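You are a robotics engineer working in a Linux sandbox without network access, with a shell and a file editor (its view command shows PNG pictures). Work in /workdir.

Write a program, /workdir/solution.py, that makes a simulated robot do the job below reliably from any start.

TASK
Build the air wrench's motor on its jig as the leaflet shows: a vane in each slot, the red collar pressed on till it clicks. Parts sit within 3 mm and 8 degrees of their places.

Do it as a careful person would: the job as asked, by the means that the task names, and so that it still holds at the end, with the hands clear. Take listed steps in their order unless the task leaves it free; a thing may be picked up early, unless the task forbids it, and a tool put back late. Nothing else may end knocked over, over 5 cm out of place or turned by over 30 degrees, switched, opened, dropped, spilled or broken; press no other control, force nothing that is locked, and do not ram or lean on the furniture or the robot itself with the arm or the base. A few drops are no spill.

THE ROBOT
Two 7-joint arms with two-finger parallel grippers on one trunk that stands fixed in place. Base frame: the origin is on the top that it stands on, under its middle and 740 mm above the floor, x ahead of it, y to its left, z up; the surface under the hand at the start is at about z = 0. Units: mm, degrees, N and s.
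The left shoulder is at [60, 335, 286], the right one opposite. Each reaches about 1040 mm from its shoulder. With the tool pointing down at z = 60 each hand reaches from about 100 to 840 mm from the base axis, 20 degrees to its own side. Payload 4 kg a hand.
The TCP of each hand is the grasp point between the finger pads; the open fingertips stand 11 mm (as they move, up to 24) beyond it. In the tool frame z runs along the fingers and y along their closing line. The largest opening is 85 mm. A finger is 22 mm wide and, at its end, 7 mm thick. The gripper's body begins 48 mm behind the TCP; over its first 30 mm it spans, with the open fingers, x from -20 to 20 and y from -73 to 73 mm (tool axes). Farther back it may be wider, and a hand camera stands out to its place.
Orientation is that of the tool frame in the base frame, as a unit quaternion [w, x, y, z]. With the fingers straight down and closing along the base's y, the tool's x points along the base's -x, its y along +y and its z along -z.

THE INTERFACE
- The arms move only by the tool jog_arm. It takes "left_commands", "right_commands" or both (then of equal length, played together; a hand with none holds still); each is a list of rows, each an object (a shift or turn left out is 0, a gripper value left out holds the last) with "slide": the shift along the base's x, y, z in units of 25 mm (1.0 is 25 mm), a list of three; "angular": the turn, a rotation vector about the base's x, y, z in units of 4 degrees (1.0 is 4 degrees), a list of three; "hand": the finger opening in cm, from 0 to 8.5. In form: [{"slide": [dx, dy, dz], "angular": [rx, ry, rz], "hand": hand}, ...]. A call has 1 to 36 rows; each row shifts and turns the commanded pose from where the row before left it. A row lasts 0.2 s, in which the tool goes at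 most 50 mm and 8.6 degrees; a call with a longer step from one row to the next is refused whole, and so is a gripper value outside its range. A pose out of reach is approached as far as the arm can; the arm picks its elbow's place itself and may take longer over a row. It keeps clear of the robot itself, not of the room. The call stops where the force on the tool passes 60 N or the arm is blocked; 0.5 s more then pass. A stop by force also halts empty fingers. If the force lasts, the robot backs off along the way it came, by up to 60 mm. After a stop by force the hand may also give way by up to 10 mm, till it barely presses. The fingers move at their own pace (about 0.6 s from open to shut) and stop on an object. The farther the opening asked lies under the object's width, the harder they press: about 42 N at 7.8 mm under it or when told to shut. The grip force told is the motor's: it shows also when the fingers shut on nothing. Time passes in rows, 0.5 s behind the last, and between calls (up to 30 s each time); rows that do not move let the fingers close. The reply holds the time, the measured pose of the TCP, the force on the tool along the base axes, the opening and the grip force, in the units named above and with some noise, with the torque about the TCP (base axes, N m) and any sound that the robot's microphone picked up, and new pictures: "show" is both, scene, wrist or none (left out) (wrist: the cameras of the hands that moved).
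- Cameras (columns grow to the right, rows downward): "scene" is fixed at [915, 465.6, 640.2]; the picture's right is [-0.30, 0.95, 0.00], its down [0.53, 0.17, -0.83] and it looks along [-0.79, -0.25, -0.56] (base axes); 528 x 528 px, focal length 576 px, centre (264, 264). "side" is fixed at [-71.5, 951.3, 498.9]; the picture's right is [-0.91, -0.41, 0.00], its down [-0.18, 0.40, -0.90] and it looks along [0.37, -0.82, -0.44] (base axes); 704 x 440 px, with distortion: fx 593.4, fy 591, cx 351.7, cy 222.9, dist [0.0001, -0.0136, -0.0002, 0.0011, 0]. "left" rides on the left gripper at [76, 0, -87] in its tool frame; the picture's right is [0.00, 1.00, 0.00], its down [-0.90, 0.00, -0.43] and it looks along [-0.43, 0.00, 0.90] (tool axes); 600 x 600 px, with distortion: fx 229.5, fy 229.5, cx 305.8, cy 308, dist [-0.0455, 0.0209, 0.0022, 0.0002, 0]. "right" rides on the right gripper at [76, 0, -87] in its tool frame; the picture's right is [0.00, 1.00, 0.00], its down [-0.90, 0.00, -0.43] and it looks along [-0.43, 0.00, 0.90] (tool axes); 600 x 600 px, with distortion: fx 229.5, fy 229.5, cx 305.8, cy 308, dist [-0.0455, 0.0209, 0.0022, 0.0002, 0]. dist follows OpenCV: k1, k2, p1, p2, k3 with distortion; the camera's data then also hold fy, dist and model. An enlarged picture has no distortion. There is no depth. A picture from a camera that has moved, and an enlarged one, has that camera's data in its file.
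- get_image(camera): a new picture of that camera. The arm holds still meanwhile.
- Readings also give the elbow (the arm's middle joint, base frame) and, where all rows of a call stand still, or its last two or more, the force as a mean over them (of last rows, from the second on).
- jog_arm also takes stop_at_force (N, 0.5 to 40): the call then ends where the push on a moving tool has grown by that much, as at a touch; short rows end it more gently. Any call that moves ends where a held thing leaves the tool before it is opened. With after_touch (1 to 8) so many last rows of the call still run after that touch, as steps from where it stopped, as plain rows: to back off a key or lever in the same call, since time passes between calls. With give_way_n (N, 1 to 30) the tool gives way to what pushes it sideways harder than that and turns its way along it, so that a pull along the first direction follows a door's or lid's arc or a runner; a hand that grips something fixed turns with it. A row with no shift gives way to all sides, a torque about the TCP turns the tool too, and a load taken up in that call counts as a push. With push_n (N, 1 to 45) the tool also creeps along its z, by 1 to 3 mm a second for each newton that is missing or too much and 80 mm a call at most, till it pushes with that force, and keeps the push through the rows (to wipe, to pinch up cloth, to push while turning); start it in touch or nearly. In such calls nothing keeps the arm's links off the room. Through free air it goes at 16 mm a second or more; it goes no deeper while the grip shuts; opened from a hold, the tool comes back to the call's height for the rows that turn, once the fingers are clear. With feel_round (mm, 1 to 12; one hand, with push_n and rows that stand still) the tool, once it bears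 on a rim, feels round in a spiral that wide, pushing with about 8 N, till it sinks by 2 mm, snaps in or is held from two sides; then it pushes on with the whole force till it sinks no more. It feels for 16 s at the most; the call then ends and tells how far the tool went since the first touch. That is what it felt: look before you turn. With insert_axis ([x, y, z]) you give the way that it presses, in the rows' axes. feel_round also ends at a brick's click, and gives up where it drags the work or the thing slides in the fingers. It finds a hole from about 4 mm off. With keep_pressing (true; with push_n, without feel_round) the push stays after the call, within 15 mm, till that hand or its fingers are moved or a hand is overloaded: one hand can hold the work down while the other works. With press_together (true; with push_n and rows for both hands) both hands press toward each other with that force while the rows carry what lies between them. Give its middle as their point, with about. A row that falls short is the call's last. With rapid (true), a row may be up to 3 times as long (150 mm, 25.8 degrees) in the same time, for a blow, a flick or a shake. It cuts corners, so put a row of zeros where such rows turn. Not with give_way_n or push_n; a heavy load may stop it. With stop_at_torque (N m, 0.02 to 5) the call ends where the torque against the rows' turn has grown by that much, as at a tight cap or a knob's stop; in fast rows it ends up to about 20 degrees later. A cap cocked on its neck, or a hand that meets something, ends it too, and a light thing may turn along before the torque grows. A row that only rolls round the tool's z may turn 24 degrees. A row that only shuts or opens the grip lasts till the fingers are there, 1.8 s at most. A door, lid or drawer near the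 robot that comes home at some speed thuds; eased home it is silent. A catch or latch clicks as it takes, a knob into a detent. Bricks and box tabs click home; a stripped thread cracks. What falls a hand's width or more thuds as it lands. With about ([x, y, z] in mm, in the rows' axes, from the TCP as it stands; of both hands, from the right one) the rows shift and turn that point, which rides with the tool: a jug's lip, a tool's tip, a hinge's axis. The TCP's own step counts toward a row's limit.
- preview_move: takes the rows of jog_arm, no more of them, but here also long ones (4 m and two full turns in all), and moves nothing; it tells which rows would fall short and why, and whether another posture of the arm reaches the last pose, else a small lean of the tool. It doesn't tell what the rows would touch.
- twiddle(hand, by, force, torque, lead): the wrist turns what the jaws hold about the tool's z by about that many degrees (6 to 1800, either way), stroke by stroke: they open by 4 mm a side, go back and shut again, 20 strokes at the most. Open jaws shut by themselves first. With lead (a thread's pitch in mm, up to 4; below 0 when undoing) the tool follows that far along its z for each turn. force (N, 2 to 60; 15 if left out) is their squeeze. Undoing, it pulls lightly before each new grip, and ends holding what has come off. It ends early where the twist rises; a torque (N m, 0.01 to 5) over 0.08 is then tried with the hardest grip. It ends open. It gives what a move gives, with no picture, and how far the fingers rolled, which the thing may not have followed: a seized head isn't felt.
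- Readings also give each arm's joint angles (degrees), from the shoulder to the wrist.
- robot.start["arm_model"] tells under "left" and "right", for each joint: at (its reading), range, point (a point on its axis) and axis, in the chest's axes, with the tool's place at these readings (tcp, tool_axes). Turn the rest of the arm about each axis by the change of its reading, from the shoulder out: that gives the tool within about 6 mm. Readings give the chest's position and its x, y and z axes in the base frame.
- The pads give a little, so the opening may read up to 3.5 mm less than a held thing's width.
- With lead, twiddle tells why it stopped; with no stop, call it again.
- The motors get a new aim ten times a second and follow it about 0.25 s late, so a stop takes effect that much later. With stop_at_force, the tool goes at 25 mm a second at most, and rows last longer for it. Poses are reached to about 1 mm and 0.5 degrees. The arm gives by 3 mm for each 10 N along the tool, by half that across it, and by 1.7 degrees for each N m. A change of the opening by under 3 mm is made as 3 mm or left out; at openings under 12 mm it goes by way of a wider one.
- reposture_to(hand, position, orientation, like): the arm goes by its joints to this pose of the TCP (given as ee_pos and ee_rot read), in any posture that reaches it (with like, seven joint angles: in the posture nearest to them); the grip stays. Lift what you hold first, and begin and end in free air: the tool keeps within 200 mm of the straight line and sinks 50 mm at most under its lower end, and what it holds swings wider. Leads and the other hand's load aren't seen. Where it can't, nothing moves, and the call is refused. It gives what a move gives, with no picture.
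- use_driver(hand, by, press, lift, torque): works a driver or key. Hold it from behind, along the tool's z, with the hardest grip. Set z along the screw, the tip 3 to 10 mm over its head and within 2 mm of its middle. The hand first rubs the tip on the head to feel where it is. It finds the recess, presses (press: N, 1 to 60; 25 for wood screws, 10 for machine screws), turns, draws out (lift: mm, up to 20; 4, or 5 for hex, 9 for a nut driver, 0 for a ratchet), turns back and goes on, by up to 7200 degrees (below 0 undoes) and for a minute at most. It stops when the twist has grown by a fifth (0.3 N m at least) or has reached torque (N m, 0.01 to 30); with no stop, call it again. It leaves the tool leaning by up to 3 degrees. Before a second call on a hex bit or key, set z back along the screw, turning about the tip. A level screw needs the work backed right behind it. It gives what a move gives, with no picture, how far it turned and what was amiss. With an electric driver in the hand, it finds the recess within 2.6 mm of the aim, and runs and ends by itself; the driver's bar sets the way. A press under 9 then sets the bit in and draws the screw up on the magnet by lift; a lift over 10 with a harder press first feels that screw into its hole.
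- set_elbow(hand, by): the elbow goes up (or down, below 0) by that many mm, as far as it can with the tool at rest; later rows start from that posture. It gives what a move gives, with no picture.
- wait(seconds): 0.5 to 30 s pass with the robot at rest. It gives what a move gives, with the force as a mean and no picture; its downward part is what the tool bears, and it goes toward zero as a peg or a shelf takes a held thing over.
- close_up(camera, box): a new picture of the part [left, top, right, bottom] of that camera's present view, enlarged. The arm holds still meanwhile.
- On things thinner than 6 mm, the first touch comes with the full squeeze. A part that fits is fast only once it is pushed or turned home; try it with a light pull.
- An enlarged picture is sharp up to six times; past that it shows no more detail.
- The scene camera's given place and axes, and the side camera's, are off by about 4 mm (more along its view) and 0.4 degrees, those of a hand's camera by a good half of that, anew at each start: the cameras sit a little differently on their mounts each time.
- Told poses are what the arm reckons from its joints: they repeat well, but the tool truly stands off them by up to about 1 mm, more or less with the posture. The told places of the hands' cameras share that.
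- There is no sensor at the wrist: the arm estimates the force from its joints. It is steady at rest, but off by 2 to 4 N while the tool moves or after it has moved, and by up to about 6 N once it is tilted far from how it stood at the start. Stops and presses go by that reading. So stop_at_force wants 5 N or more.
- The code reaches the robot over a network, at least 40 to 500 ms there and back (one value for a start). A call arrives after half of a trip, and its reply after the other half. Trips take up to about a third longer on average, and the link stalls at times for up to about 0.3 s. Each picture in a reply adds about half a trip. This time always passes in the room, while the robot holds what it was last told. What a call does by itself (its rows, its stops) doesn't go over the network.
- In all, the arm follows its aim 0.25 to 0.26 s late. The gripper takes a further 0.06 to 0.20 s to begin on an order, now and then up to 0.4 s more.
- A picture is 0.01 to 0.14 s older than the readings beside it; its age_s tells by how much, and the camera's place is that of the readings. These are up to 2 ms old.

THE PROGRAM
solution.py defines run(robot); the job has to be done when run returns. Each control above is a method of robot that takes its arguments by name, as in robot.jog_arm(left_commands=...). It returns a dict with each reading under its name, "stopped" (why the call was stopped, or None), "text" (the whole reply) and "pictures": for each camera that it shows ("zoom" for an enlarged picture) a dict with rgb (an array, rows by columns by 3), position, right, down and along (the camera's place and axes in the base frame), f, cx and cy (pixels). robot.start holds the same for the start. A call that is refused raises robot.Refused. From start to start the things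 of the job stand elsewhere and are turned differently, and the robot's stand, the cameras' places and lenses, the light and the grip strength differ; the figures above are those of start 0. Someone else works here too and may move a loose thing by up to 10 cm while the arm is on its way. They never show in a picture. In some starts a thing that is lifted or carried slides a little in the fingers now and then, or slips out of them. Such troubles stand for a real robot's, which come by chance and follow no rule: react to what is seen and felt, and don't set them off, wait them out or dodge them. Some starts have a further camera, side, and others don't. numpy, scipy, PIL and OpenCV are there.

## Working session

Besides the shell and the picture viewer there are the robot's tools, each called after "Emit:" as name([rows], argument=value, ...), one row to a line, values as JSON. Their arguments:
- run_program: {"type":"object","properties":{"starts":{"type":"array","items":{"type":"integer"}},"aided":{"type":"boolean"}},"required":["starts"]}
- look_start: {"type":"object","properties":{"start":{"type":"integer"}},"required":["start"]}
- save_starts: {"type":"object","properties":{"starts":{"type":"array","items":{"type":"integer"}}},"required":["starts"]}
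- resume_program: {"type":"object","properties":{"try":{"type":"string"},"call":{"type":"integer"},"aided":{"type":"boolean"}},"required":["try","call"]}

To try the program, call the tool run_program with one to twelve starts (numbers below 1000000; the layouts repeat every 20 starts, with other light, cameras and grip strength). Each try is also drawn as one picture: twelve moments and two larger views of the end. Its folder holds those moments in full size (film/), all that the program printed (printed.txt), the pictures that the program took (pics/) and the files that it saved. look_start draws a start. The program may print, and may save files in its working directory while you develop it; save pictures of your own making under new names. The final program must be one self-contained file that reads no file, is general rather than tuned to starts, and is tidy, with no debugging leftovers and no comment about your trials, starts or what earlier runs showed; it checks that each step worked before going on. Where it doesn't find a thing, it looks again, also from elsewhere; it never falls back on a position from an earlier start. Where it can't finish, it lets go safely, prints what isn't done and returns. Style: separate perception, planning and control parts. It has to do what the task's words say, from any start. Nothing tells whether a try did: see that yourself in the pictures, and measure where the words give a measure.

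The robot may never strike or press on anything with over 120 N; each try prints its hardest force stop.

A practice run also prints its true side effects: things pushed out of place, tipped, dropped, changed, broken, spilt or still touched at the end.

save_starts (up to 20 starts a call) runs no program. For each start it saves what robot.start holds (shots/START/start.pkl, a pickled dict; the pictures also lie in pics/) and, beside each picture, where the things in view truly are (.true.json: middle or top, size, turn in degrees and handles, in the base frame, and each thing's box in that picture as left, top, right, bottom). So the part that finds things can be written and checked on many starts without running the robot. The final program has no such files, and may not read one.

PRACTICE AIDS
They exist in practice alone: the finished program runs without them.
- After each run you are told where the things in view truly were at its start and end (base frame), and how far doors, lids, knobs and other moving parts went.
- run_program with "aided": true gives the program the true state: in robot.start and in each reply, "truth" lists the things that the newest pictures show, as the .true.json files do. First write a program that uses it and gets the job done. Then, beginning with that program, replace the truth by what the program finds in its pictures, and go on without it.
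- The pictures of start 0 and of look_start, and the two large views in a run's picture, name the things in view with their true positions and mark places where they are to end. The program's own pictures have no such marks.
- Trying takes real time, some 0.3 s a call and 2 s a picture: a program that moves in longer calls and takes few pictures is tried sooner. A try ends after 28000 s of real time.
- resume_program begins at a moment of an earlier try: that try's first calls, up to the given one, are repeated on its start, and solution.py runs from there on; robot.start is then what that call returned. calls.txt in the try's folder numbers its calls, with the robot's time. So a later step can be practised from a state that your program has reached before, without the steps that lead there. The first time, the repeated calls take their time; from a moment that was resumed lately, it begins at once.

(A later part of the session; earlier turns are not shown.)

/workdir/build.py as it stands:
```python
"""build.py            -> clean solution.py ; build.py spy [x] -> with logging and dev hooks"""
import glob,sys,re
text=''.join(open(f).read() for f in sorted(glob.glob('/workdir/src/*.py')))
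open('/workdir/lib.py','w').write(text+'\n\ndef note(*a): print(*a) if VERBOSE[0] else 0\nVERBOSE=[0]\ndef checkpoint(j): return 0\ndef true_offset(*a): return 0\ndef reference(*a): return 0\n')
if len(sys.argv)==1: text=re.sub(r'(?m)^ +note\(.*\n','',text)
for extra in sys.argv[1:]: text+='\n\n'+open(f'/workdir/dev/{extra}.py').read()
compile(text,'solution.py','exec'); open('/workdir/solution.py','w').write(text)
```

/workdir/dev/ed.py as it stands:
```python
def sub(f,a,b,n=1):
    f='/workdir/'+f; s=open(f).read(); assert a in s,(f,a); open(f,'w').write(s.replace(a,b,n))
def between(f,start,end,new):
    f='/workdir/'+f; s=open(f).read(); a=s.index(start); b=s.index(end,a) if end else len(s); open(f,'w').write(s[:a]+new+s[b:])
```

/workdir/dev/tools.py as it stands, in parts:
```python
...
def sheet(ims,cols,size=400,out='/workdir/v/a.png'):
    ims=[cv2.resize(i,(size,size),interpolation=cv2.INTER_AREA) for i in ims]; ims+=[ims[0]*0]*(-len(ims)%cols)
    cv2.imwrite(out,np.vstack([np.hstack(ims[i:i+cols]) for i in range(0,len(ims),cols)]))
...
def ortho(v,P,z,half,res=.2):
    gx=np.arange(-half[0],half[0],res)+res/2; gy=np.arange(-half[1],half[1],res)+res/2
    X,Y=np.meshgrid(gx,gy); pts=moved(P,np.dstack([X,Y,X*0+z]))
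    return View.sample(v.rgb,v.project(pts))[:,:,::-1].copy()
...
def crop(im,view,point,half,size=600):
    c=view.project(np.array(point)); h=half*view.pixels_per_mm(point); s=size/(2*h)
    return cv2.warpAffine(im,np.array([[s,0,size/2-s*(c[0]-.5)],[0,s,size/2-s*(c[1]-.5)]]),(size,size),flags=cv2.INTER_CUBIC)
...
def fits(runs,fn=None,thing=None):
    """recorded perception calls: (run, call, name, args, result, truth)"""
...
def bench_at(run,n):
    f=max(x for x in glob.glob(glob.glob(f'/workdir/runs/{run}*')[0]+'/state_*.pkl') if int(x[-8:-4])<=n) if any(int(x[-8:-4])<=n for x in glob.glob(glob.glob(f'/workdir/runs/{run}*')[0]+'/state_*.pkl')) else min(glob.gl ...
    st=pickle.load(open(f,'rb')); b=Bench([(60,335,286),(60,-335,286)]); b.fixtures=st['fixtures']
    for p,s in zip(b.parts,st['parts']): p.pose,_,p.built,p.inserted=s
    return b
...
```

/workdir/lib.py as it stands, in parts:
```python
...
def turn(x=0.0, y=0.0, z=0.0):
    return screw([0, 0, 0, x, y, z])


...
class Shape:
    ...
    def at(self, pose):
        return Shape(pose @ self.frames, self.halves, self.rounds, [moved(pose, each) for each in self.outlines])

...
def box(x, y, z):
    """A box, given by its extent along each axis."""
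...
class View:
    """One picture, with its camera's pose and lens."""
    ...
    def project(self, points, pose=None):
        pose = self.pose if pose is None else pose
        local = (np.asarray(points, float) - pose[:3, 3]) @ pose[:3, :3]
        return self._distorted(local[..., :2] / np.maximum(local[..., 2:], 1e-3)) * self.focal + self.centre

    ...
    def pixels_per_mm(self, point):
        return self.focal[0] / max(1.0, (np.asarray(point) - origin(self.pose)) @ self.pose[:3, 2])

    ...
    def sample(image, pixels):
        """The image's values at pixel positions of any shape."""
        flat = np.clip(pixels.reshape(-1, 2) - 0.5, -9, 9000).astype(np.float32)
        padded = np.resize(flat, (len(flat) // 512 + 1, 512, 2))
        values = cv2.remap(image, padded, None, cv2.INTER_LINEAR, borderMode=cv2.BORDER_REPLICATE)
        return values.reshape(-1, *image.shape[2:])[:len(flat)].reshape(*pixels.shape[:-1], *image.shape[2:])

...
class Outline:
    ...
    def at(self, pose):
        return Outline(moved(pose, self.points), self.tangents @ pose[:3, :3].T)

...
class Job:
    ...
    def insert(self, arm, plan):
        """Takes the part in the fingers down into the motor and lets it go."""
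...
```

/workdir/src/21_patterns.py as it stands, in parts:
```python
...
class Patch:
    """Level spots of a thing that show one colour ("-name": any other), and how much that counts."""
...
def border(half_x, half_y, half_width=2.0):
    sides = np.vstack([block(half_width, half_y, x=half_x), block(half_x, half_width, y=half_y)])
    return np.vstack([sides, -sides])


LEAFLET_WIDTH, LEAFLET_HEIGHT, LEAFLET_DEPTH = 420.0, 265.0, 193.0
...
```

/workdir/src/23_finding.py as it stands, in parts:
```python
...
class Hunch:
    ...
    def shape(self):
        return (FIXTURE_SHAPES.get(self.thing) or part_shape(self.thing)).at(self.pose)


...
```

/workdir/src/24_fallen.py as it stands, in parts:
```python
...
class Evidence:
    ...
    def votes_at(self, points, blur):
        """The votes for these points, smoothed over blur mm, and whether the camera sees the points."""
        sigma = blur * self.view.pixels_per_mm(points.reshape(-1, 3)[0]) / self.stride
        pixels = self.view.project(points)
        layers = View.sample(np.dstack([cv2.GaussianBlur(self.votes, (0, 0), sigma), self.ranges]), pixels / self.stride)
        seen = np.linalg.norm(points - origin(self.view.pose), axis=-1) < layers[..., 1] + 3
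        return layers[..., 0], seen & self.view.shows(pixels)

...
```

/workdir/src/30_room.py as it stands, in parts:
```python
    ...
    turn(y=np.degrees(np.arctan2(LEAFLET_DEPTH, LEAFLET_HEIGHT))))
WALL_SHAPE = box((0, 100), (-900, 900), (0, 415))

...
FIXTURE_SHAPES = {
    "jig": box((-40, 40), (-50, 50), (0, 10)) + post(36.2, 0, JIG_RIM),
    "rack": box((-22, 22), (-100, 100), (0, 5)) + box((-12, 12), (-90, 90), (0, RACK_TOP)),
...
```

View /workdir/v/a.png

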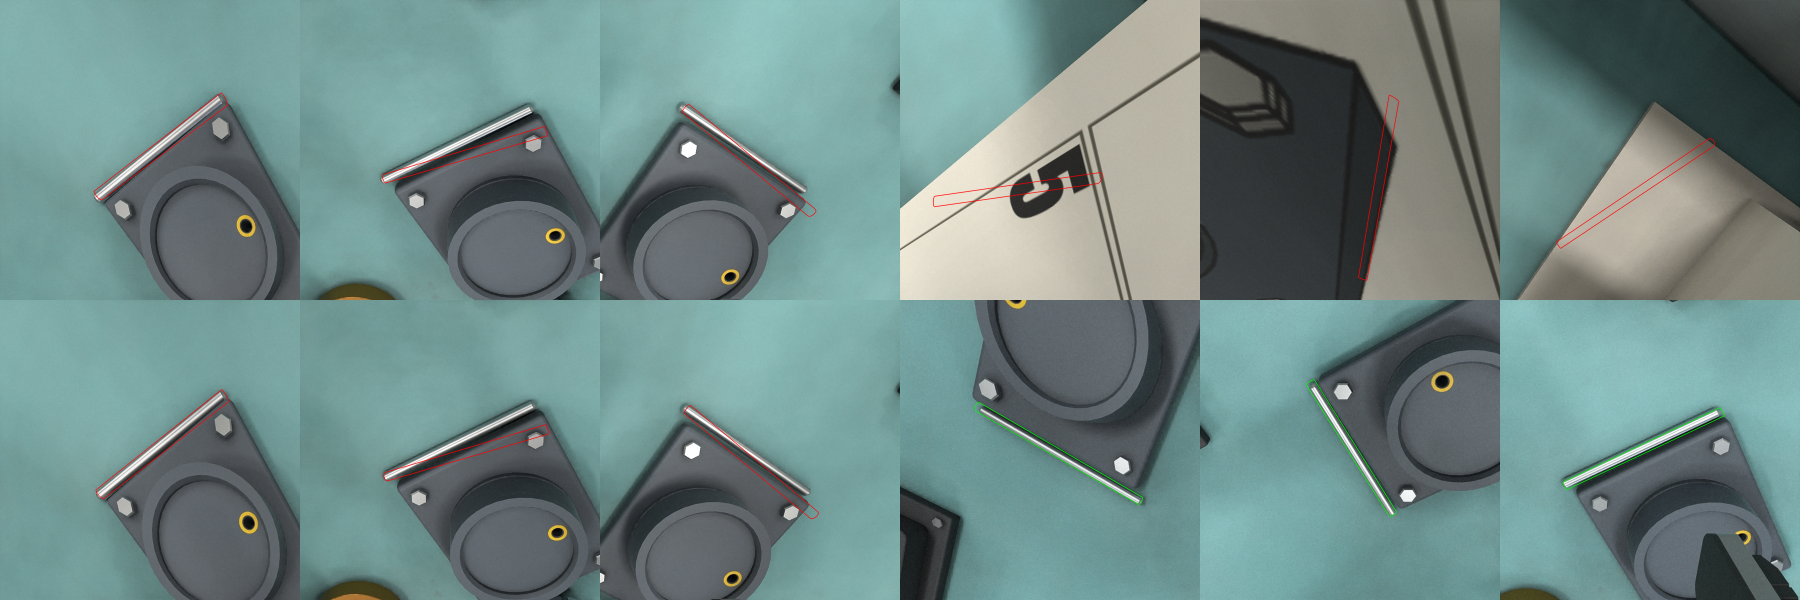

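```bash
cd /workdir && cat > /tmp/v.py <<'E'
import sys; sys.path.insert(0,'/workdir/dev')
from tools import *
ims=[]
for run,n,name,args,res,tr in fits('037_start19','find_fallen','dowel'):
    if n not in (85,974): continue
    for e in args[0]:
        c=np.array([242,70,2.5])
        im=crop(e.view.rgb[:,:,::-1].copy(),e.view,c,22,400)
        v=cv2.resize(e.votes,e.view.rgb.shape[:2],interpolation=cv2.INTER_NEAREST)
        vv=np.dstack([np.clip(-v,0,1)*255,np.clip(v,0,1)*255,v*0]).astype(np.uint8)
        ims+= [im,crop(vv,e.view,c,22,400)]
    if n==974: break
sheet(ims,6,300)
E
python3 /tmp/v.py; grep -n "LEAFLET" src/*.py | head; cat src/21_patterns.py src/23_finding.py
```

```text
src/21_patterns.py:32:LEAFLET_WIDTH, LEAFLET_HEIGHT, LEAFLET_DEPTH = 420.0, 265.0, 193.0
src/30_room.py:9:LEAFLET_SHAPE = box((-12, 60), (-LEAFLET_WIDTH / 2 - 12, LEAFLET_WIDTH / 2 + 12), (0, 340)).at(
src/30_room.py:10:    turn(y=np.degrees(np.arctan2(LEAFLET_DEPTH, LEAFLET_HEIGHT))))
src/30_room.py:85:        wall = upright(origin(leaflet @ shift(x=LEAFLET_DEPTH)), heading(self.jig))
src/30_room.py:86:        return self.robot + [LEAFLET_SHAPE.at(leaflet), WALL_SHAPE.at(wall)]


# ======================================================================================
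# Perception: rough places, from colours
# ======================================================================================

@dataclass
class Patch:
    """Level spots of a thing that show one colour ("-name": any other), and how much that counts."""
    colour: str
    z: float
    spots: np.ndarray
    weight: float = 1.0


def band(inner, outer, x=0.0, y=0.0):
    angles = np.radians(np.arange(0, 360, 5))
    rings = [np.stack([x + r * np.cos(angles), y + r * np.sin(angles)], axis=1) for r in np.linspace(inner, outer, 4)]
    return np.vstack(rings)


def block(half_x, half_y, x=0.0, y=0.0):
    xs, ys = (np.linspace(-half, half, int(np.clip(half, 3, 40))) for half in (half_x, half_y))
    return np.array([(x + i, y + j) for i in xs for j in ys])


def border(half_x, half_y, half_width=2.0):
    sides = np.vstack([block(half_width, half_y, x=half_x), block(half_x, half_width, y=half_y)])
    return np.vstack([sides, -sides])


LEAFLET_WIDTH, LEAFLET_HEIGHT, LEAFLET_DEPTH = 420.0, 265.0, 193.0

# The leaflet's origin is the middle of its foot, and it leans back along its x.
PATTERNS = {
    "jig": [Patch("slate", JIG_FLOOR, band(3, 33)), Patch("grey", 10, block(36, 46)),
            Patch("mat", 0, border(48, 58), 0.7)],
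    "rack": [Patch("-mat", 8, block(19, 97), 2), Patch("dark", 8, border(17, 95)), Patch("mat", 0, border(29, 107)),
             Patch("orange", 45, np.vstack([block(1, 3, y=y) for y in RACK_POCKETS]), 0.4)],
    "stand": [Patch("dark", 8, block(25, 58), 2), Patch("mat", 0, block(2, 55, x=35)), Patch("mat", 0, block(2, 55, x=-35)),
              Patch("mat", 0, block(22, 2, y=68), 0.5), Patch("mat", 0, block(22, 2, y=-68), 0.5),
              Patch("-orange", 40, block(15, 60), 4)],
    "leaflet": [Patch("paper", 8, block(3, 205, x=6)), Patch("mat", 0, block(3, 205, x=-7)),
                Patch("mat", 0, np.vstack([block(6, 12, x=4, y=y) for y in (-228, 228)]), 0.5)],
    DOWEL: [Patch("grey", 92, band(0, 1.2)), Patch("-bright", 92, band(1.9, 2.4), 0.5), Patch("-bright", 92, band(3, 5))],
    BRONZE: [Patch("orange", 13, band(10, 26)), Patch("-orange", 13, band(35, 40), 0.5), Patch("mat", 0, band(33, 38), 0.3)],
    ROTOR: [Patch("grey", ROTOR_SHOULDER, band(8, 15)), Patch("bright", ROTOR_SHOULDER, band(8, 15), 0.3),
            Patch("grey", 80, band(0, 3.5), 0.5), Patch("-grey", ROTOR_SHOULDER, band(20, 26), 1.5),
            Patch("mat", 0, band(22, 28), 0.3)],
    CYLINDER: [Patch("dark", 47, band(24, 27), 2), Patch("-dark", 47, band(32, 37)), Patch("-grey", 0, band(0, 14), 0.5),
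               Patch("mat", 0, band(33, 38), 0.5)],
    VANE: [Patch("orange", 43, block(4.2, 0.9)), Patch("-orange", 43, border(6.2, 2.7, 0.4), 0.7)],
    ALLOY: [Patch("bright", 12, band(18, 26)), Patch("grey", 12, band(18, 26)), Patch("-bright", 12, band(33, 38), 2),
            Patch("mat", 0, band(33, 38), 0.5)],
    BEARING: [Patch("blue", 8, band(8.7, 10.7), 0.5), Patch("-blue", 8, band(0, 4), 0.5), Patch("mat", 0, band(18, 23), 0.7)],
    COLLAR: [Patch("red", 9, band(7.5, 10)), Patch("-red", 9, band(17, 22)), Patch("mat", 0, band(16, 21), 0.7)],
}


def likeness(view, pattern, pose):
    """How well the colours around the pose agree with the pattern (0 to 1)."""
    score = 1.0
    for patch in pattern:
        pixels = view.project(moved(pose, np.column_stack([patch.spots, np.full(len(patch.spots), patch.z)])))
        share = View.sample(view.colours[patch.colour.lstrip("-")], pixels).mean()
        score *= float(np.clip(1 - share if patch.colour[0] == "-" else share, 0, 1)) ** patch.weight
    return score


class Map:
    """Pictures redrawn as a plan of part of the bench, in which patterns are looked for."""

    def __init__(self, views, middle, half, cell=2.0, unseen=0.0):
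        self.views, self.cell, self.unseen = views, cell, unseen
        ticks = [middle[k] + np.arange(-half[k], half[k] + cell / 2, cell) for k in (0, 1)]
        self.grid = np.stack(np.meshgrid(*ticks), axis=-1)
        self._levels, self._layers = {}, {}

    def _level(self, z):
        """For each view: where it shows the cells at this height, and how well."""
        if z not in self._levels:
            points = np.dstack([self.grid, np.full(self.grid.shape[:2], z)])
            self._levels[z] = []
            for view in self.views:
                pixels = view.project(points)
                rays = points - origin(view.pose)
                steepness = -rays[..., 2] / np.linalg.norm(rays, axis=-1)
                visible = view.shows(pixels) & (rays @ view.pose[:3, 2] > 0) & (steepness > 0.45)
                self._levels[z].append((pixels, visible * View.sample(view.open, pixels) * steepness ** 4))
        return self._levels[z]

    def layer(self, colour, z):
        if (colour, z) not in self._layers:
            total, weight = 1e-3 * self.unseen, 1e-3
            for view, (pixels, quality) in zip(self.views, self._level(z)):
                value = View.sample(view.colours[colour.lstrip("-")], pixels)
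                total = total + quality * (1 - value if colour[0] == "-" else value)
                weight = weight + quality
            self._layers[colour, z] = (total / weight).astype(np.float32)
        return self._layers[colour, z]

    def _mean(self, patch, yaw, base):
        cos, sin, _ = direction(yaw)
        cells = np.round(patch.spots @ [[cos, sin], [-sin, cos]] / self.cell).astype(int)
        reach = abs(cells).max()
        kernel = np.zeros((2 * reach + 1, 2 * reach + 1), np.float32)
        np.add.at(kernel, (cells[:, 1] + reach, cells[:, 0] + reach), 1.0 / len(cells))
        return cv2.filter2D(self.layer(patch.colour, base + patch.z), -1, kernel, borderType=cv2.BORDER_CONSTANT)

    def find(self, pattern, yaws=(0,), base=0.0, allowed=None, count=1, spacing=25.0):
        """The best places for a pattern that stands at height base, as (score, pose), best first."""
        best, best_yaw = np.zeros(self.grid.shape[:2]), np.zeros(self.grid.shape[:2])
        for yaw in yaws:
            score = np.prod([np.clip(self._mean(patch, yaw, base), 0, 1) ** patch.weight for patch in pattern], axis=0)
            best_yaw[score > best] = yaw
            best = np.maximum(best, score)
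        if allowed is not None:
            best = best * allowed(self.grid)
        best = cv2.GaussianBlur(best, (0, 0), 0.8)
        places = []
        for _ in range(count):
            at = np.unravel_index(best.argmax(), best.shape)
            places.append((float(best[at]), upright([*self.grid[at], base], best_yaw[at])))
            best = best * (np.linalg.norm(self.grid - self.grid[at], axis=-1) > spacing)
        return places


# ======================================================================================
# Perception: from hunches in a wide picture to things recognised in an enlarged one
# ======================================================================================

EITHER_WAY = np.r_[-9:10:1.5, 171:190:1.5]


@dataclass
class Hunch:
    """A place where the colours suggest a thing that stands upright: a fixture's name or a kind of part."""
    thing: object
    pose: np.ndarray
    score: float = 0.0

    @property
    def shape(self):
        return (FIXTURE_SHAPES.get(self.thing) or part_shape(self.thing)).at(self.pose)


def hunches(plan, thing, known, square_to=None):
    """The likeliest places for the thing on a map, clear of the known shapes, best first.

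    A fixture stands square to the heading square_to, if that is given.
    """
    def allowed(grid):
        coarse = grid[::4, ::4]
        points = np.column_stack([coarse.reshape(-1, 2), np.full(coarse[..., 0].size, 4.0)])
        free = np.min([shape.distances(points) for shape in known], axis=0).reshape(coarse.shape[:2]) > 3
        return np.repeat(np.repeat(free, 4, axis=0), 4, axis=1)[:grid.shape[0], :grid.shape[1]]

    yaws = (0,) if thing not in FIXTURE_SHAPES else range(0, 180, 5) if square_to is None else (square_to, square_to + 90)
    return [Hunch(thing, pose, score) for score, pose in plan.find(PATTERNS[thing], yaws, allowed=allowed, count=2, spacing=40)]


def recognise(view, hunch, screens=()):
    """The thing's exact pose if the enlarged picture bears the hunch out, else None."""
    thing = hunch.thing
    turns = EITHER_WAY if thing in FIXTURE_SHAPES else any_turns(thing)
    pose, fit = measure_jig(view, hunch.pose, turns, screens) if thing == "jig" else measure(view, thing, hunch.pose, 10, turns, screens)
    pose = upright([*origin(pose)[:2], 0], heading(pose))
    colours = likeness(view, PATTERNS[thing], pose)
    note("recognise", getattr(thing, "name", thing), round(hunch.score, 3), origin(hunch.pose), origin(pose), round(heading(pose)), "fit", round(fit, 2), "colours", round(colours, 3))
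    return pose if fit > GOOD_FIT and colours > 0.05 else None
```

View /workdir/v/a.png

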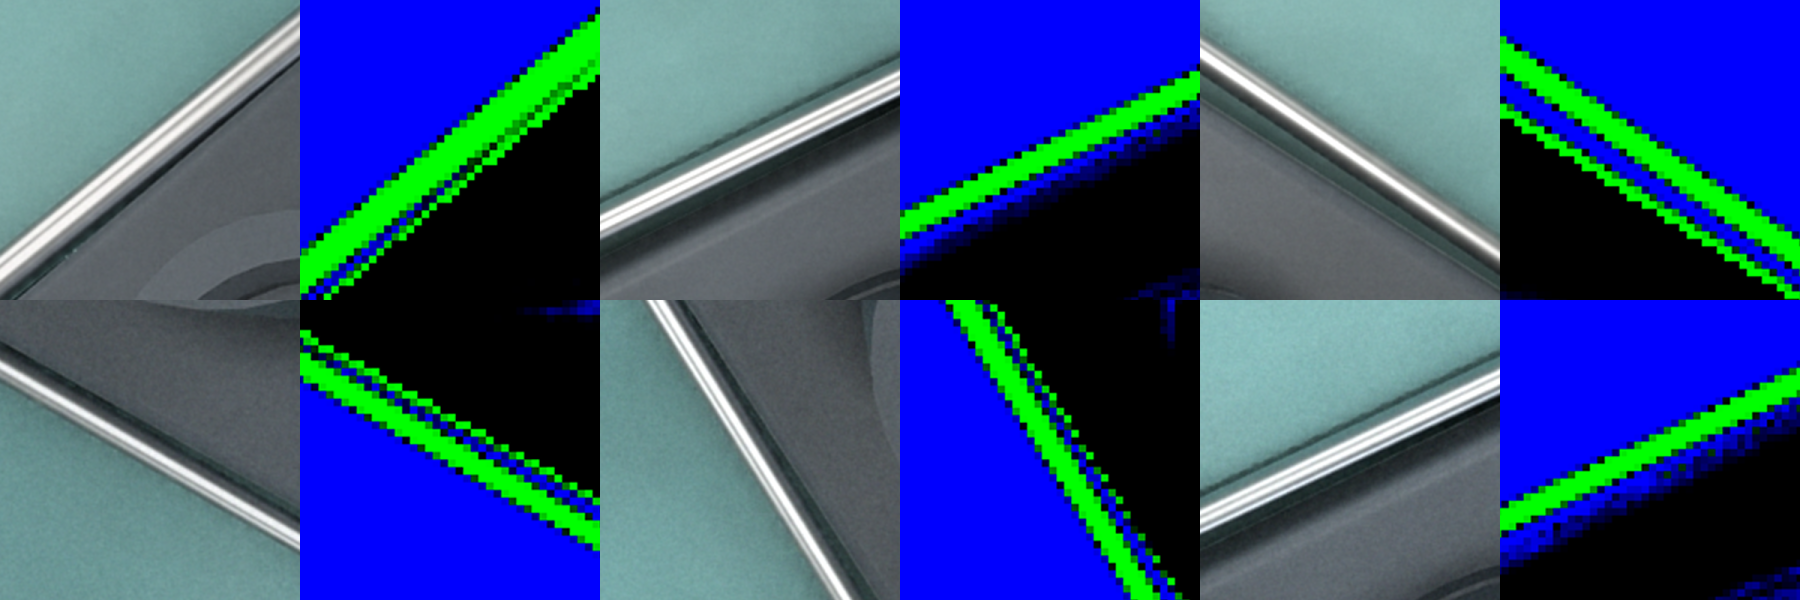

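```bash
cd /workdir && cat > /tmp/v.py <<'E'
import sys; sys.path.insert(0,'/workdir/dev')
from tools import *
ims=[]; views=[]
b=bench_at('037_start19',85)
for run,n,name,args,res,tr in fits('037_start19','find_fallen','dowel'):
    if n not in (85,974): continue
    views+=[e.view for e in args[0]]
    if n==974: break
for v in views[:3]:
    im=ortho(v,b.jig,10,(70,70),.25)
    for k in (40,45,50,55):
        for s in (-1,1):
            p=int((70+s*k)*4); im[p,::8]=(0,255,0) ; im[::8,p]=(0,255,0)
    ims.append(im)
s=cv2.imread('start0/pics/000_side.png'); ims.append(s[:440,:440])
ims.append(cv2.imread('start0/pics/000_scene.png'))
ims.append(cv2.imread(glob.glob('shots/19/pics/*scene.png')[0]))
sheet(ims,3,560)
E
python3 /tmp/v.py
```

```text
(no output)
```

View /workdir/v/a.png

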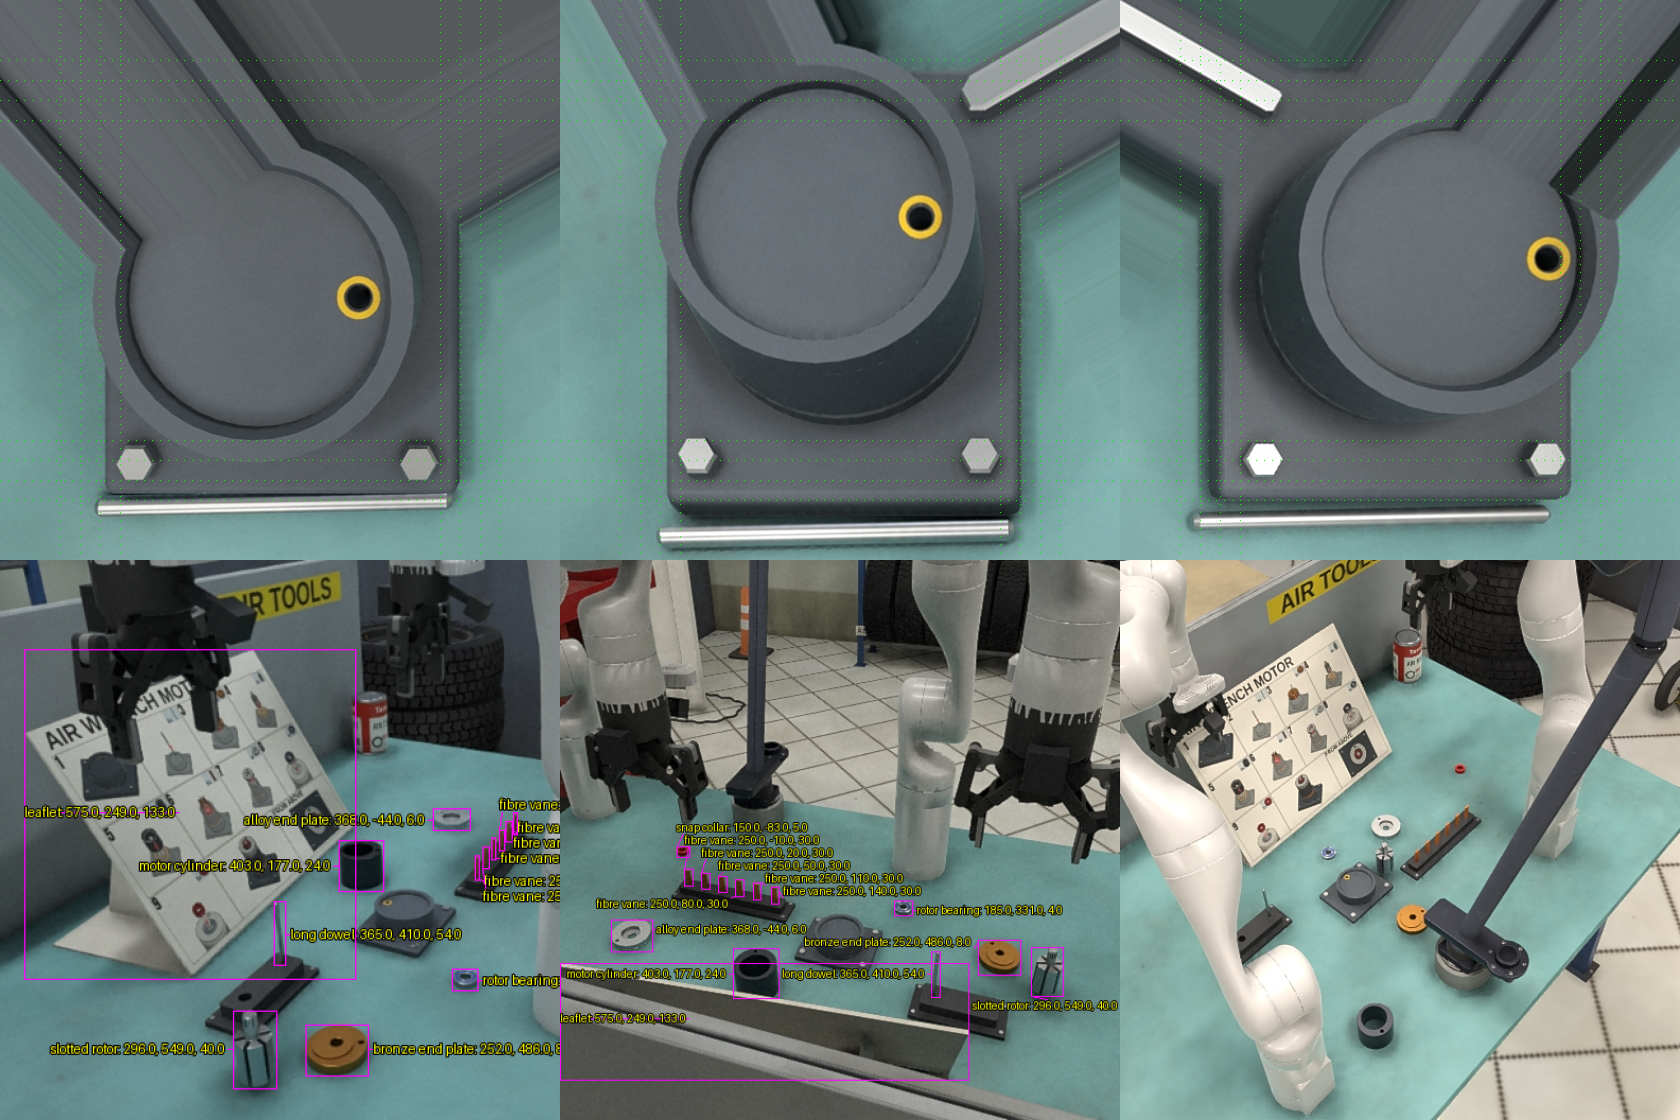

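```bash
cd /workdir && python3 - <<'E'
import sys; sys.path.insert(0,'dev')
from ed import *
sub('src/30_room.py','"jig": box((-40, 40), (-50, 50), (0, 10))','"jig": box((-44, 44), (-54, 54), (0, 10))')
between('src/30_room.py','LEAFLET_SHAPE =','WALL_SHAPE =','''LEAFLET_SPAN = (-LEAFLET_WIDTH / 2 - 12, LEAFLET_WIDTH / 2 + 12)
LEAFLET_SHAPE = (box((-12, 60), LEAFLET_SPAN, (0, 340)).at(turn(y=np.degrees(np.arctan2(LEAFLET_DEPTH, LEAFLET_HEIGHT))))
                 + box((70, LEAFLET_DEPTH + 12), LEAFLET_SPAN, (0, 100)))    # the sheet and its prop
''')
sub('src/21_patterns.py','Patch("mat", 0, border(48, 58), 0.7)','Patch("mat", 0, border(50, 60), 0.7)')
sub('src/24_fallen.py','''        """The votes for these points, smoothed over blur mm, and whether the camera sees the points."""
        sigma = blur * self.view.pixels_per_mm(points.reshape(-1, 3)[0]) / self.stride
        pixels = self.view.project(points)
        layers = View.sample(np.dstack([cv2.GaussianBlur(self.votes, (0, 0), sigma), self.ranges]), pixels / self.stride)
''','''        """The votes for these points, spread over blur mm, and whether the camera sees the points."""
        sigma = blur * self.view.pixels_per_mm(points.reshape(-1, 3)[0]) / self.stride
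        pixels, votes = self.view.project(points), cv2.dilate(self.votes, np.ones((2 * int(0.7 * sigma) + 1,) * 2))
        layers = View.sample(np.dstack([cv2.GaussianBlur(votes, (0, 0), sigma), self.ranges]), pixels / self.stride)
''')
E
python3 build.py; (python3 dev/fallen_test.py 037_start19 dowel 85 152 182 329 351 387 441 974 998 1117 1228 1261 1349 > /tmp/a.txt &  python3 dev/vane_stats.py '03[4-7]' 12; wait; cat /tmp/a.txt)
```

```text
out 3.6 03716 -90 l err r-0.1 t0.2 drop 5.6 F r-0.5 t-1.0 z2.7 hold x-8 lean 0.8 swing -0.4
out 3.2 03716 90 l err r0.9 t0.1 drop 6.5 F r0.1 t-0.2 z4.1 hold x-8 lean -2.8 swing -0.5
out 3.0 03718 90 r err r0.4 t-0.6 drop 5.8 F r0.8 t2.6 z1.0 hold x-8 lean 0.8 swing -0.4
out 2.0 0341 90 l err r0.8 t0.1 drop 6.3 F r0.7 t1.0 z2.4 hold x-9 lean 0.0 swing -1.7
out 2.0 0353 -150 l err r1.0 t0.4 drop 9.0 F r0.7 t1.9 z-0.2 hold x-7 lean -0.3 swing 0.5
out 1.6 0356 150 l err r0.0 t0.3 drop 9.1 F r-0.8 t-1.6 z1.0 hold x7 lean 0.7 swing -0.8
out 1.3 03717 150 l err r0.1 t0.3 drop 8.0 F r1.1 t0.7 z1.5 hold x8 lean -0.6 swing -0.2
out 1.3 0357 90 r err r0.1 t-0.1 drop 6.1 F r1.0 t2.1 z0.6 hold x-8 lean -0.6 swing -0.6
out 1.2 0355 -90 l err r0.1 t0.4 drop 5.9 F r0.9 t0.2 z0.4 hold x-8 lean 0.2 swing -0.3
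out 1.2 0356 -150 l err r0.3 t0.0 drop 8.5 F r-0.1 t1.2 z1.8 hold x-8 lean 0.9 swing -0.3
out 1.2 0359 -90 l err r0.5 t0.0 drop 5.8 F r1.6 t0.1 z4.2 hold x-8 lean 0.3 swing -0.3
out 1.1 0341 -90 l err r0.1 t0.6 drop 6.0 F r0.4 t-0.6 z1.8 hold x-9 lean -0.1 swing -2.1
44 [-1.  -0.8 -0.8 -0.6 -0.5 -0.3 -0.2 -0.2 -0.1 -0.1 -0.1 -0.1  0.   0.
  0.2  0.2  0.3  0.4  0.4  0.5  0.5  0.5  0.6  0.6  0.6  0.7  0.8  0.8
  0.9  0.9  0.9  1.1  1.1  1.2  1.2  1.2  1.3  1.3  1.6  2.   2.   3.
  3.2  3.6]
start19 85 dowel fit 0.46 (was 0.18) - raw tilt 90 tilt 90.0 dir -1 | true ([-1.7, 0.6, -0.5], 90, 89.0) 3.9s
start19 152 dowel fit 0.38 (was 0.06) - raw tilt 90 tilt 90.0 dir 179 | true ([1.6, 0.6, -0.5], 90, 89.0) 4.1s
start19 182 dowel fit 0.49 (was 0.15) - raw tilt 90 tilt 90.0 dir 179 | true ([1.4, 0.6, -0.5], 90, 89.0) 4.2s
start19 329 dowel fit 0.57 (was 0.25) - raw tilt 90 tilt 90.0 dir 179 | true ([1.1, 0.5, -0.5], 90, 89.0) 4.2s
start19 351 dowel fit 0.36 (was -0.06) - raw tilt 90 tilt 90.0 dir -1 | true ([-0.8, 0.2, -0.5], 90, 89.0) 4.3s
start19 387 dowel fit 0.47 (was 0.03) - raw tilt 90 tilt 90.0 dir -1 | true ([-1.7, 0.3, -0.5], 90, 89.0) 4.4s
start19 441 dowel fit 0.42 (was 0.13) - raw tilt 90 tilt 90.0 dir 179 | true ([1.4, 0.6, -0.5], 90, 89.0) 4.0s
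start19 974 dowel fit 0.58 (was 0.55) - raw tilt 90 tilt 90.0 dir 179 | true ([1.5, 0.4, -0.5], 90, 89.0) 4.1s
start19 998 dowel fit 0.45 (was 0.44) - raw tilt 90 tilt 90.0 dir -1 | true ([-1.7, 0.6, -0.5], 90, 89.0) 4.0s
start19 1117 dowel fit 0.39 (was 0.10) - raw tilt 90 tilt 90.0 dir 179 | true ([2.4, 0.2, -0.5], 90, 89.0) 4.0s
start19 1228 dowel fit 0.46 (was 0.12) - raw tilt 90 tilt 90.0 dir -1 | true ([-1.1, 0.3, -0.5], 90, 89.0) 4.1s
start19 1261 dowel fit 0.47 (was 0.01) - raw tilt 90 tilt 90.0 dir 179 | true ([1.8, 0.5, -0.5], 90, 89.0) 4.1s
start19 1349 dowel fit 0.47 (was -0.05) - raw tilt 90 tilt 90.0 dir 179 | true ([1.7, 0.7, -0.5], 90, 89.0) 4.0s
```

```bash
cd /workdir && (python3 dev/fallen_test.py '03[45]' > /tmp/a.txt &  python3 dev/fallen_test.py '03[67]_start1[0-8]' > /tmp/b.txt; wait; cat /tmp/a.txt /tmp/b.txt | sed 's/raw tilt/rt/; s/ [0-9.]*s$//' | cut -c1-130)
```

```text
start1 231 vane fit 0.72 (was 0.76) - rt 4 tilt 0.0 dir 0 | true ([-0.0, 0.4, 0.5], 5, -90.0)
start1 306 vane fit 0.81 (was 0.81) - rt 90 tilt 90.0 dir 101 | true ([-0.2, 0.4, 0.5], 90, -168.0)
start1 373 vane fit 0.84 (was 0.84) - rt 90 tilt 90.0 dir -149 | true ([0.1, -0.1, 0.5], 90, 121.0)
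start1 448 vane fit 0.83 (was 0.83) - rt 90 tilt 90.0 dir 5 | true ([0.8, 0.1, 0.5], 90, 96.0)
start1 472 vane fit 0.61 (was 0.60) - rt 89 tilt 90.0 dir 175 | true ([0.3, 0.6, 0.5], 90, 86.0)
start1 499 vane fit 0.84 (was 0.84) - rt 90 tilt 90.0 dir -17 | true ([0.8, -0.3, 0.5], 90, 74.0)
start1 572 vane fit 0.84 (was 0.83) - rt 90 tilt 90.0 dir -82 | true ([-0.5, -0.6, 0.5], 90, 9.0)
start1 609 vane fit 0.83 (was 0.83) - rt 90 tilt 90.0 dir 89 | true ([-0.3, -0.3, 0.5], 90, 0.0)
start7 333 vane fit 0.68 (was 0.32) - rt 2 tilt 0.0 dir 0 | true ([0.2, -0.5, 0.5], 1, -90.0)
start7 361 vane fit 0.28 (was 0.23) - rt 85 tilt 84.5 dir 92 | true ([-1.7, -7.6, -17.7], 0, 89.0)
start11 193 cylin fit 0.77 (was 0.68) S rt 1 tilt 0.0 dir -305 | true ([1.2, -0.2, 0.5], 0, 55.0)
start11 234 cylin fit 0.68 (was 0.66) - rt 89 tilt 90.0 dir 152 | true ([1.1, -1.8, -0.0], 90, 61.0)
start13 248 vane fit 0.77 (was 0.77) - rt 90 tilt 90.0 dir 67 | true ([0.2, -0.7, 0.2], 90, 157.0)
start14 163 cylin fit 0.75 (was 0.50) S rt 1 tilt 0.0 dir -60 | true ([0.3, 0.3, 0.5], 0, -60.0)
start14 197 cylin fit 0.74 (was 0.73) - rt 89 tilt 90.0 dir -89 | true ([-0.3, -0.2, 0.0], 90, 1.0)
start14 231 cylin fit 0.78 (was 0.64) S rt 3 tilt 0.0 dir -335 | true ([0.3, -0.3, 0.5], 0, 25.0)
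start14 265 cylin fit 0.81 (was 0.80) - rt 90 tilt 90.0 dir -54 | true ([0.0, -0.1, 0.0], 90, -150.0)
start14 298 cylin fit 0.81 (was 0.63) S rt 1 tilt 0.0 dir -226 | true ([0.5, 0.5, 0.5], 0, 135.0)
start14 331 cylin fit 0.83 (was 0.83) - rt 88 tilt 90.0 dir -65 | true ([0.8, 0.0, -0.0], 90, -150.0)
start14 364 cylin fit 0.76 (was 0.55) S rt 2 tilt 0.0 dir -184 | true ([-0.5, -0.0, 0.5], 0, 176.0)
start14 398 cylin fit 0.73 (was 0.72) - rt 89 tilt 90.0 dir -66 | true ([0.5, -0.8, 0.0], 90, -152.0)
start14 431 cylin fit 0.75 (was 0.55) S rt 1 tilt 0.0 dir -176 | true ([0.4, -0.2, 0.5], 0, -176.0)
start14 465 cylin fit 0.73 (was 0.72) - rt 89 tilt 90.0 dir 115 | true ([-0.9, -1.3, -0.0], 90, -151.0)
start18 170 rotor fit -0.04 (was -0.04) - rt 96 tilt 95.9 dir -74 | true ([-85.9, 951.9, -2.0], 90, 88.0)
start18 219 rotor fit -0.00 (was -0.01) - rt 87 tilt 90.0 dir -180 | true ([329.9, 944.9, -0.5], 90, 88.0)
start18 246 rotor fit -0.09 (was -0.09) - rt 86 tilt 90.0 dir 173 | true ([-149.1, 939.6, -4.9], 90, 88.0)
start18 266 rotor fit 0.12 (was 0.12) - rt 94 tilt 90.0 dir -65 | true ([-202.6, 815.5, -4.5], 90, 88.0)
start18 301 rotor fit -0.04 (was -0.04) - rt 88 tilt 90.0 dir 89 | true ([549.1, 547.4, -17.3], 90, 88.0)
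start18 328 rotor fit -0.04 (was -0.04) - rt 92 tilt 90.0 dir 68 | true ([565.7, 539.2, -0.5], 90, 88.0)
start18 359 rotor fit -0.03 (was -0.04) - rt 86 tilt 90.0 dir 80 | true ([549.3, 523.7, -0.5], 90, 88.0)
start18 390 rotor fit -0.04 (was -0.04) - rt 88 tilt 90.0 dir 86 | true ([549.4, 539.8, -10.1], 90, 88.0)
start18 413 rotor fit -0.05 (was -0.05) - rt 95 tilt 90.0 dir 90 | true ([632.9, 189.3, -28.9], 90, 88.0)
start18 428 rotor fit 0.18 (was 0.22) - rt 90 tilt 90.0 dir -72 | true ([-201.9, 809.3, -0.5], 90, 88.0)
start18 437 rotor fit -0.07 (was -0.06) - rt 92 tilt 90.0 dir -10 | true ([249.0, 961.6, -0.5], 90, 88.0)
start18 451 rotor fit 0.19 (was 0.04) - rt 148 tilt 147.5 dir -28 | true ([-190.9, 378.1, -21.0], 90, 88.0)
start18 519 rotor fit 0.59 (was 0.59) - rt 88 tilt 90.0 dir -2 | true ([-3.2, 1.1, -0.5], 90, 88.0)
start18 546 rotor fit 0.53 (was 0.53) - rt 89 tilt 90.0 dir -60 | true ([-0.1, 2.9, -0.5], 90, 30.0)
start18 613 cylin fit 0.81 (was 0.50) S rt 0 tilt 0.0 dir -40 | true ([0.0, 0.8, 0.5], 0, -40.0)
start18 641 cylin fit 0.83 (was 0.47) S rt 0 tilt 0.0 dir -76 | true ([0.5, 0.8, 0.5], 0, -76.0)
start18 675 cylin fit 0.73 (was 0.72) - rt 89 tilt 90.0 dir -64 | true ([1.1, 0.4, -0.0], 90, 30.0)
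start18 703 cylin fit 0.74 (was 0.71) - rt 90 tilt 90.0 dir 121 | true ([0.3, 1.6, 0.0], 90, 30.0)
start18 728 cylin fit 0.74 (was 0.71) - rt 88 tilt 90.0 dir 115 | true ([-0.1, -0.5, -0.0], 90, 29.0)
start18 769 cylin fit -0.30 (was -0.25) - rt 65 tilt 65.2 dir 161 | true ([-254.7, 556.2, -12.2], 0, 32.0)
start18 778 cylin fit 0.82 (was 0.65) S rt 1 tilt 0.0 dir -328 | true ([1.5, 1.4, 0.5], 0, 32.0)
start18 818 cylin fit 0.75 (was 0.73) - rt 89 tilt 90.0 dir -90 | true ([2.6, 1.3, 0.0], 90, 180.0)
start18 918 cylin fit 0.78 (was 0.51) S rt 3 tilt 0.0 dir -270 | true ([0.9, 0.2, 0.5], 180, -89.0)
start18 955 cylin fit 0.72 (was 0.75) - rt 90 tilt 90.0 dir -55 | true ([0.5, 1.7, 0.0], 90, -151.0)
start16 268 vane fit 0.81 (was 0.81) - rt 90 tilt 90.0 dir -87 | true ([-0.8, 0.2, 0.5], 90, -176.0)
start16 341 vane fit 0.83 (was 0.83) - rt 90 tilt 90.0 dir 59 | true ([-1.4, 0.0, 0.5], 90, 150.0)
start16 480 vane fit 0.83 (was 0.83) - rt 90 tilt 90.0 dir -27 | true ([-1.3, 0.4, 0.5], 90, -117.0)
start17 515 beari fit 0.55 (was 0.55) S rt 179 tilt 0.0 dir -90 | true ([0.0, 0.8, 0.0], 0, 98.0)
start17 533 beari fit 0.57 (was 0.57) S rt 175 tilt 0.0 dir -90 | true ([-0.6, 1.7, 0.0], 0, 98.0)
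start18 85 rotor fit 0.66 (was 0.62) - rt 92 tilt 90.0 dir -2 | true ([-3.9, 1.5, -0.5], 90, 88.0)
start18 206 rotor fit 0.53 (was 0.53) - rt 89 tilt 90.0 dir -88 | true ([0.6, 0.8, -0.5], 90, -1.0)
start18 230 rotor fit 0.46 (was 0.46) - rt 89 tilt 90.0 dir -97 | true ([0.9, 3.0, -0.5], 90, 173.0)
start18 423 vane fit 0.66 (was 0.66) - rt 90 tilt 90.0 dir -29 | true ([0.0, 0.2, 0.3], 90, -29.0)
start18 455 vane fit 0.74 (was 0.72) - rt 90 tilt 90.0 dir 151 | true ([0.6, 0.5, 0.2], 90, -119.0)
```

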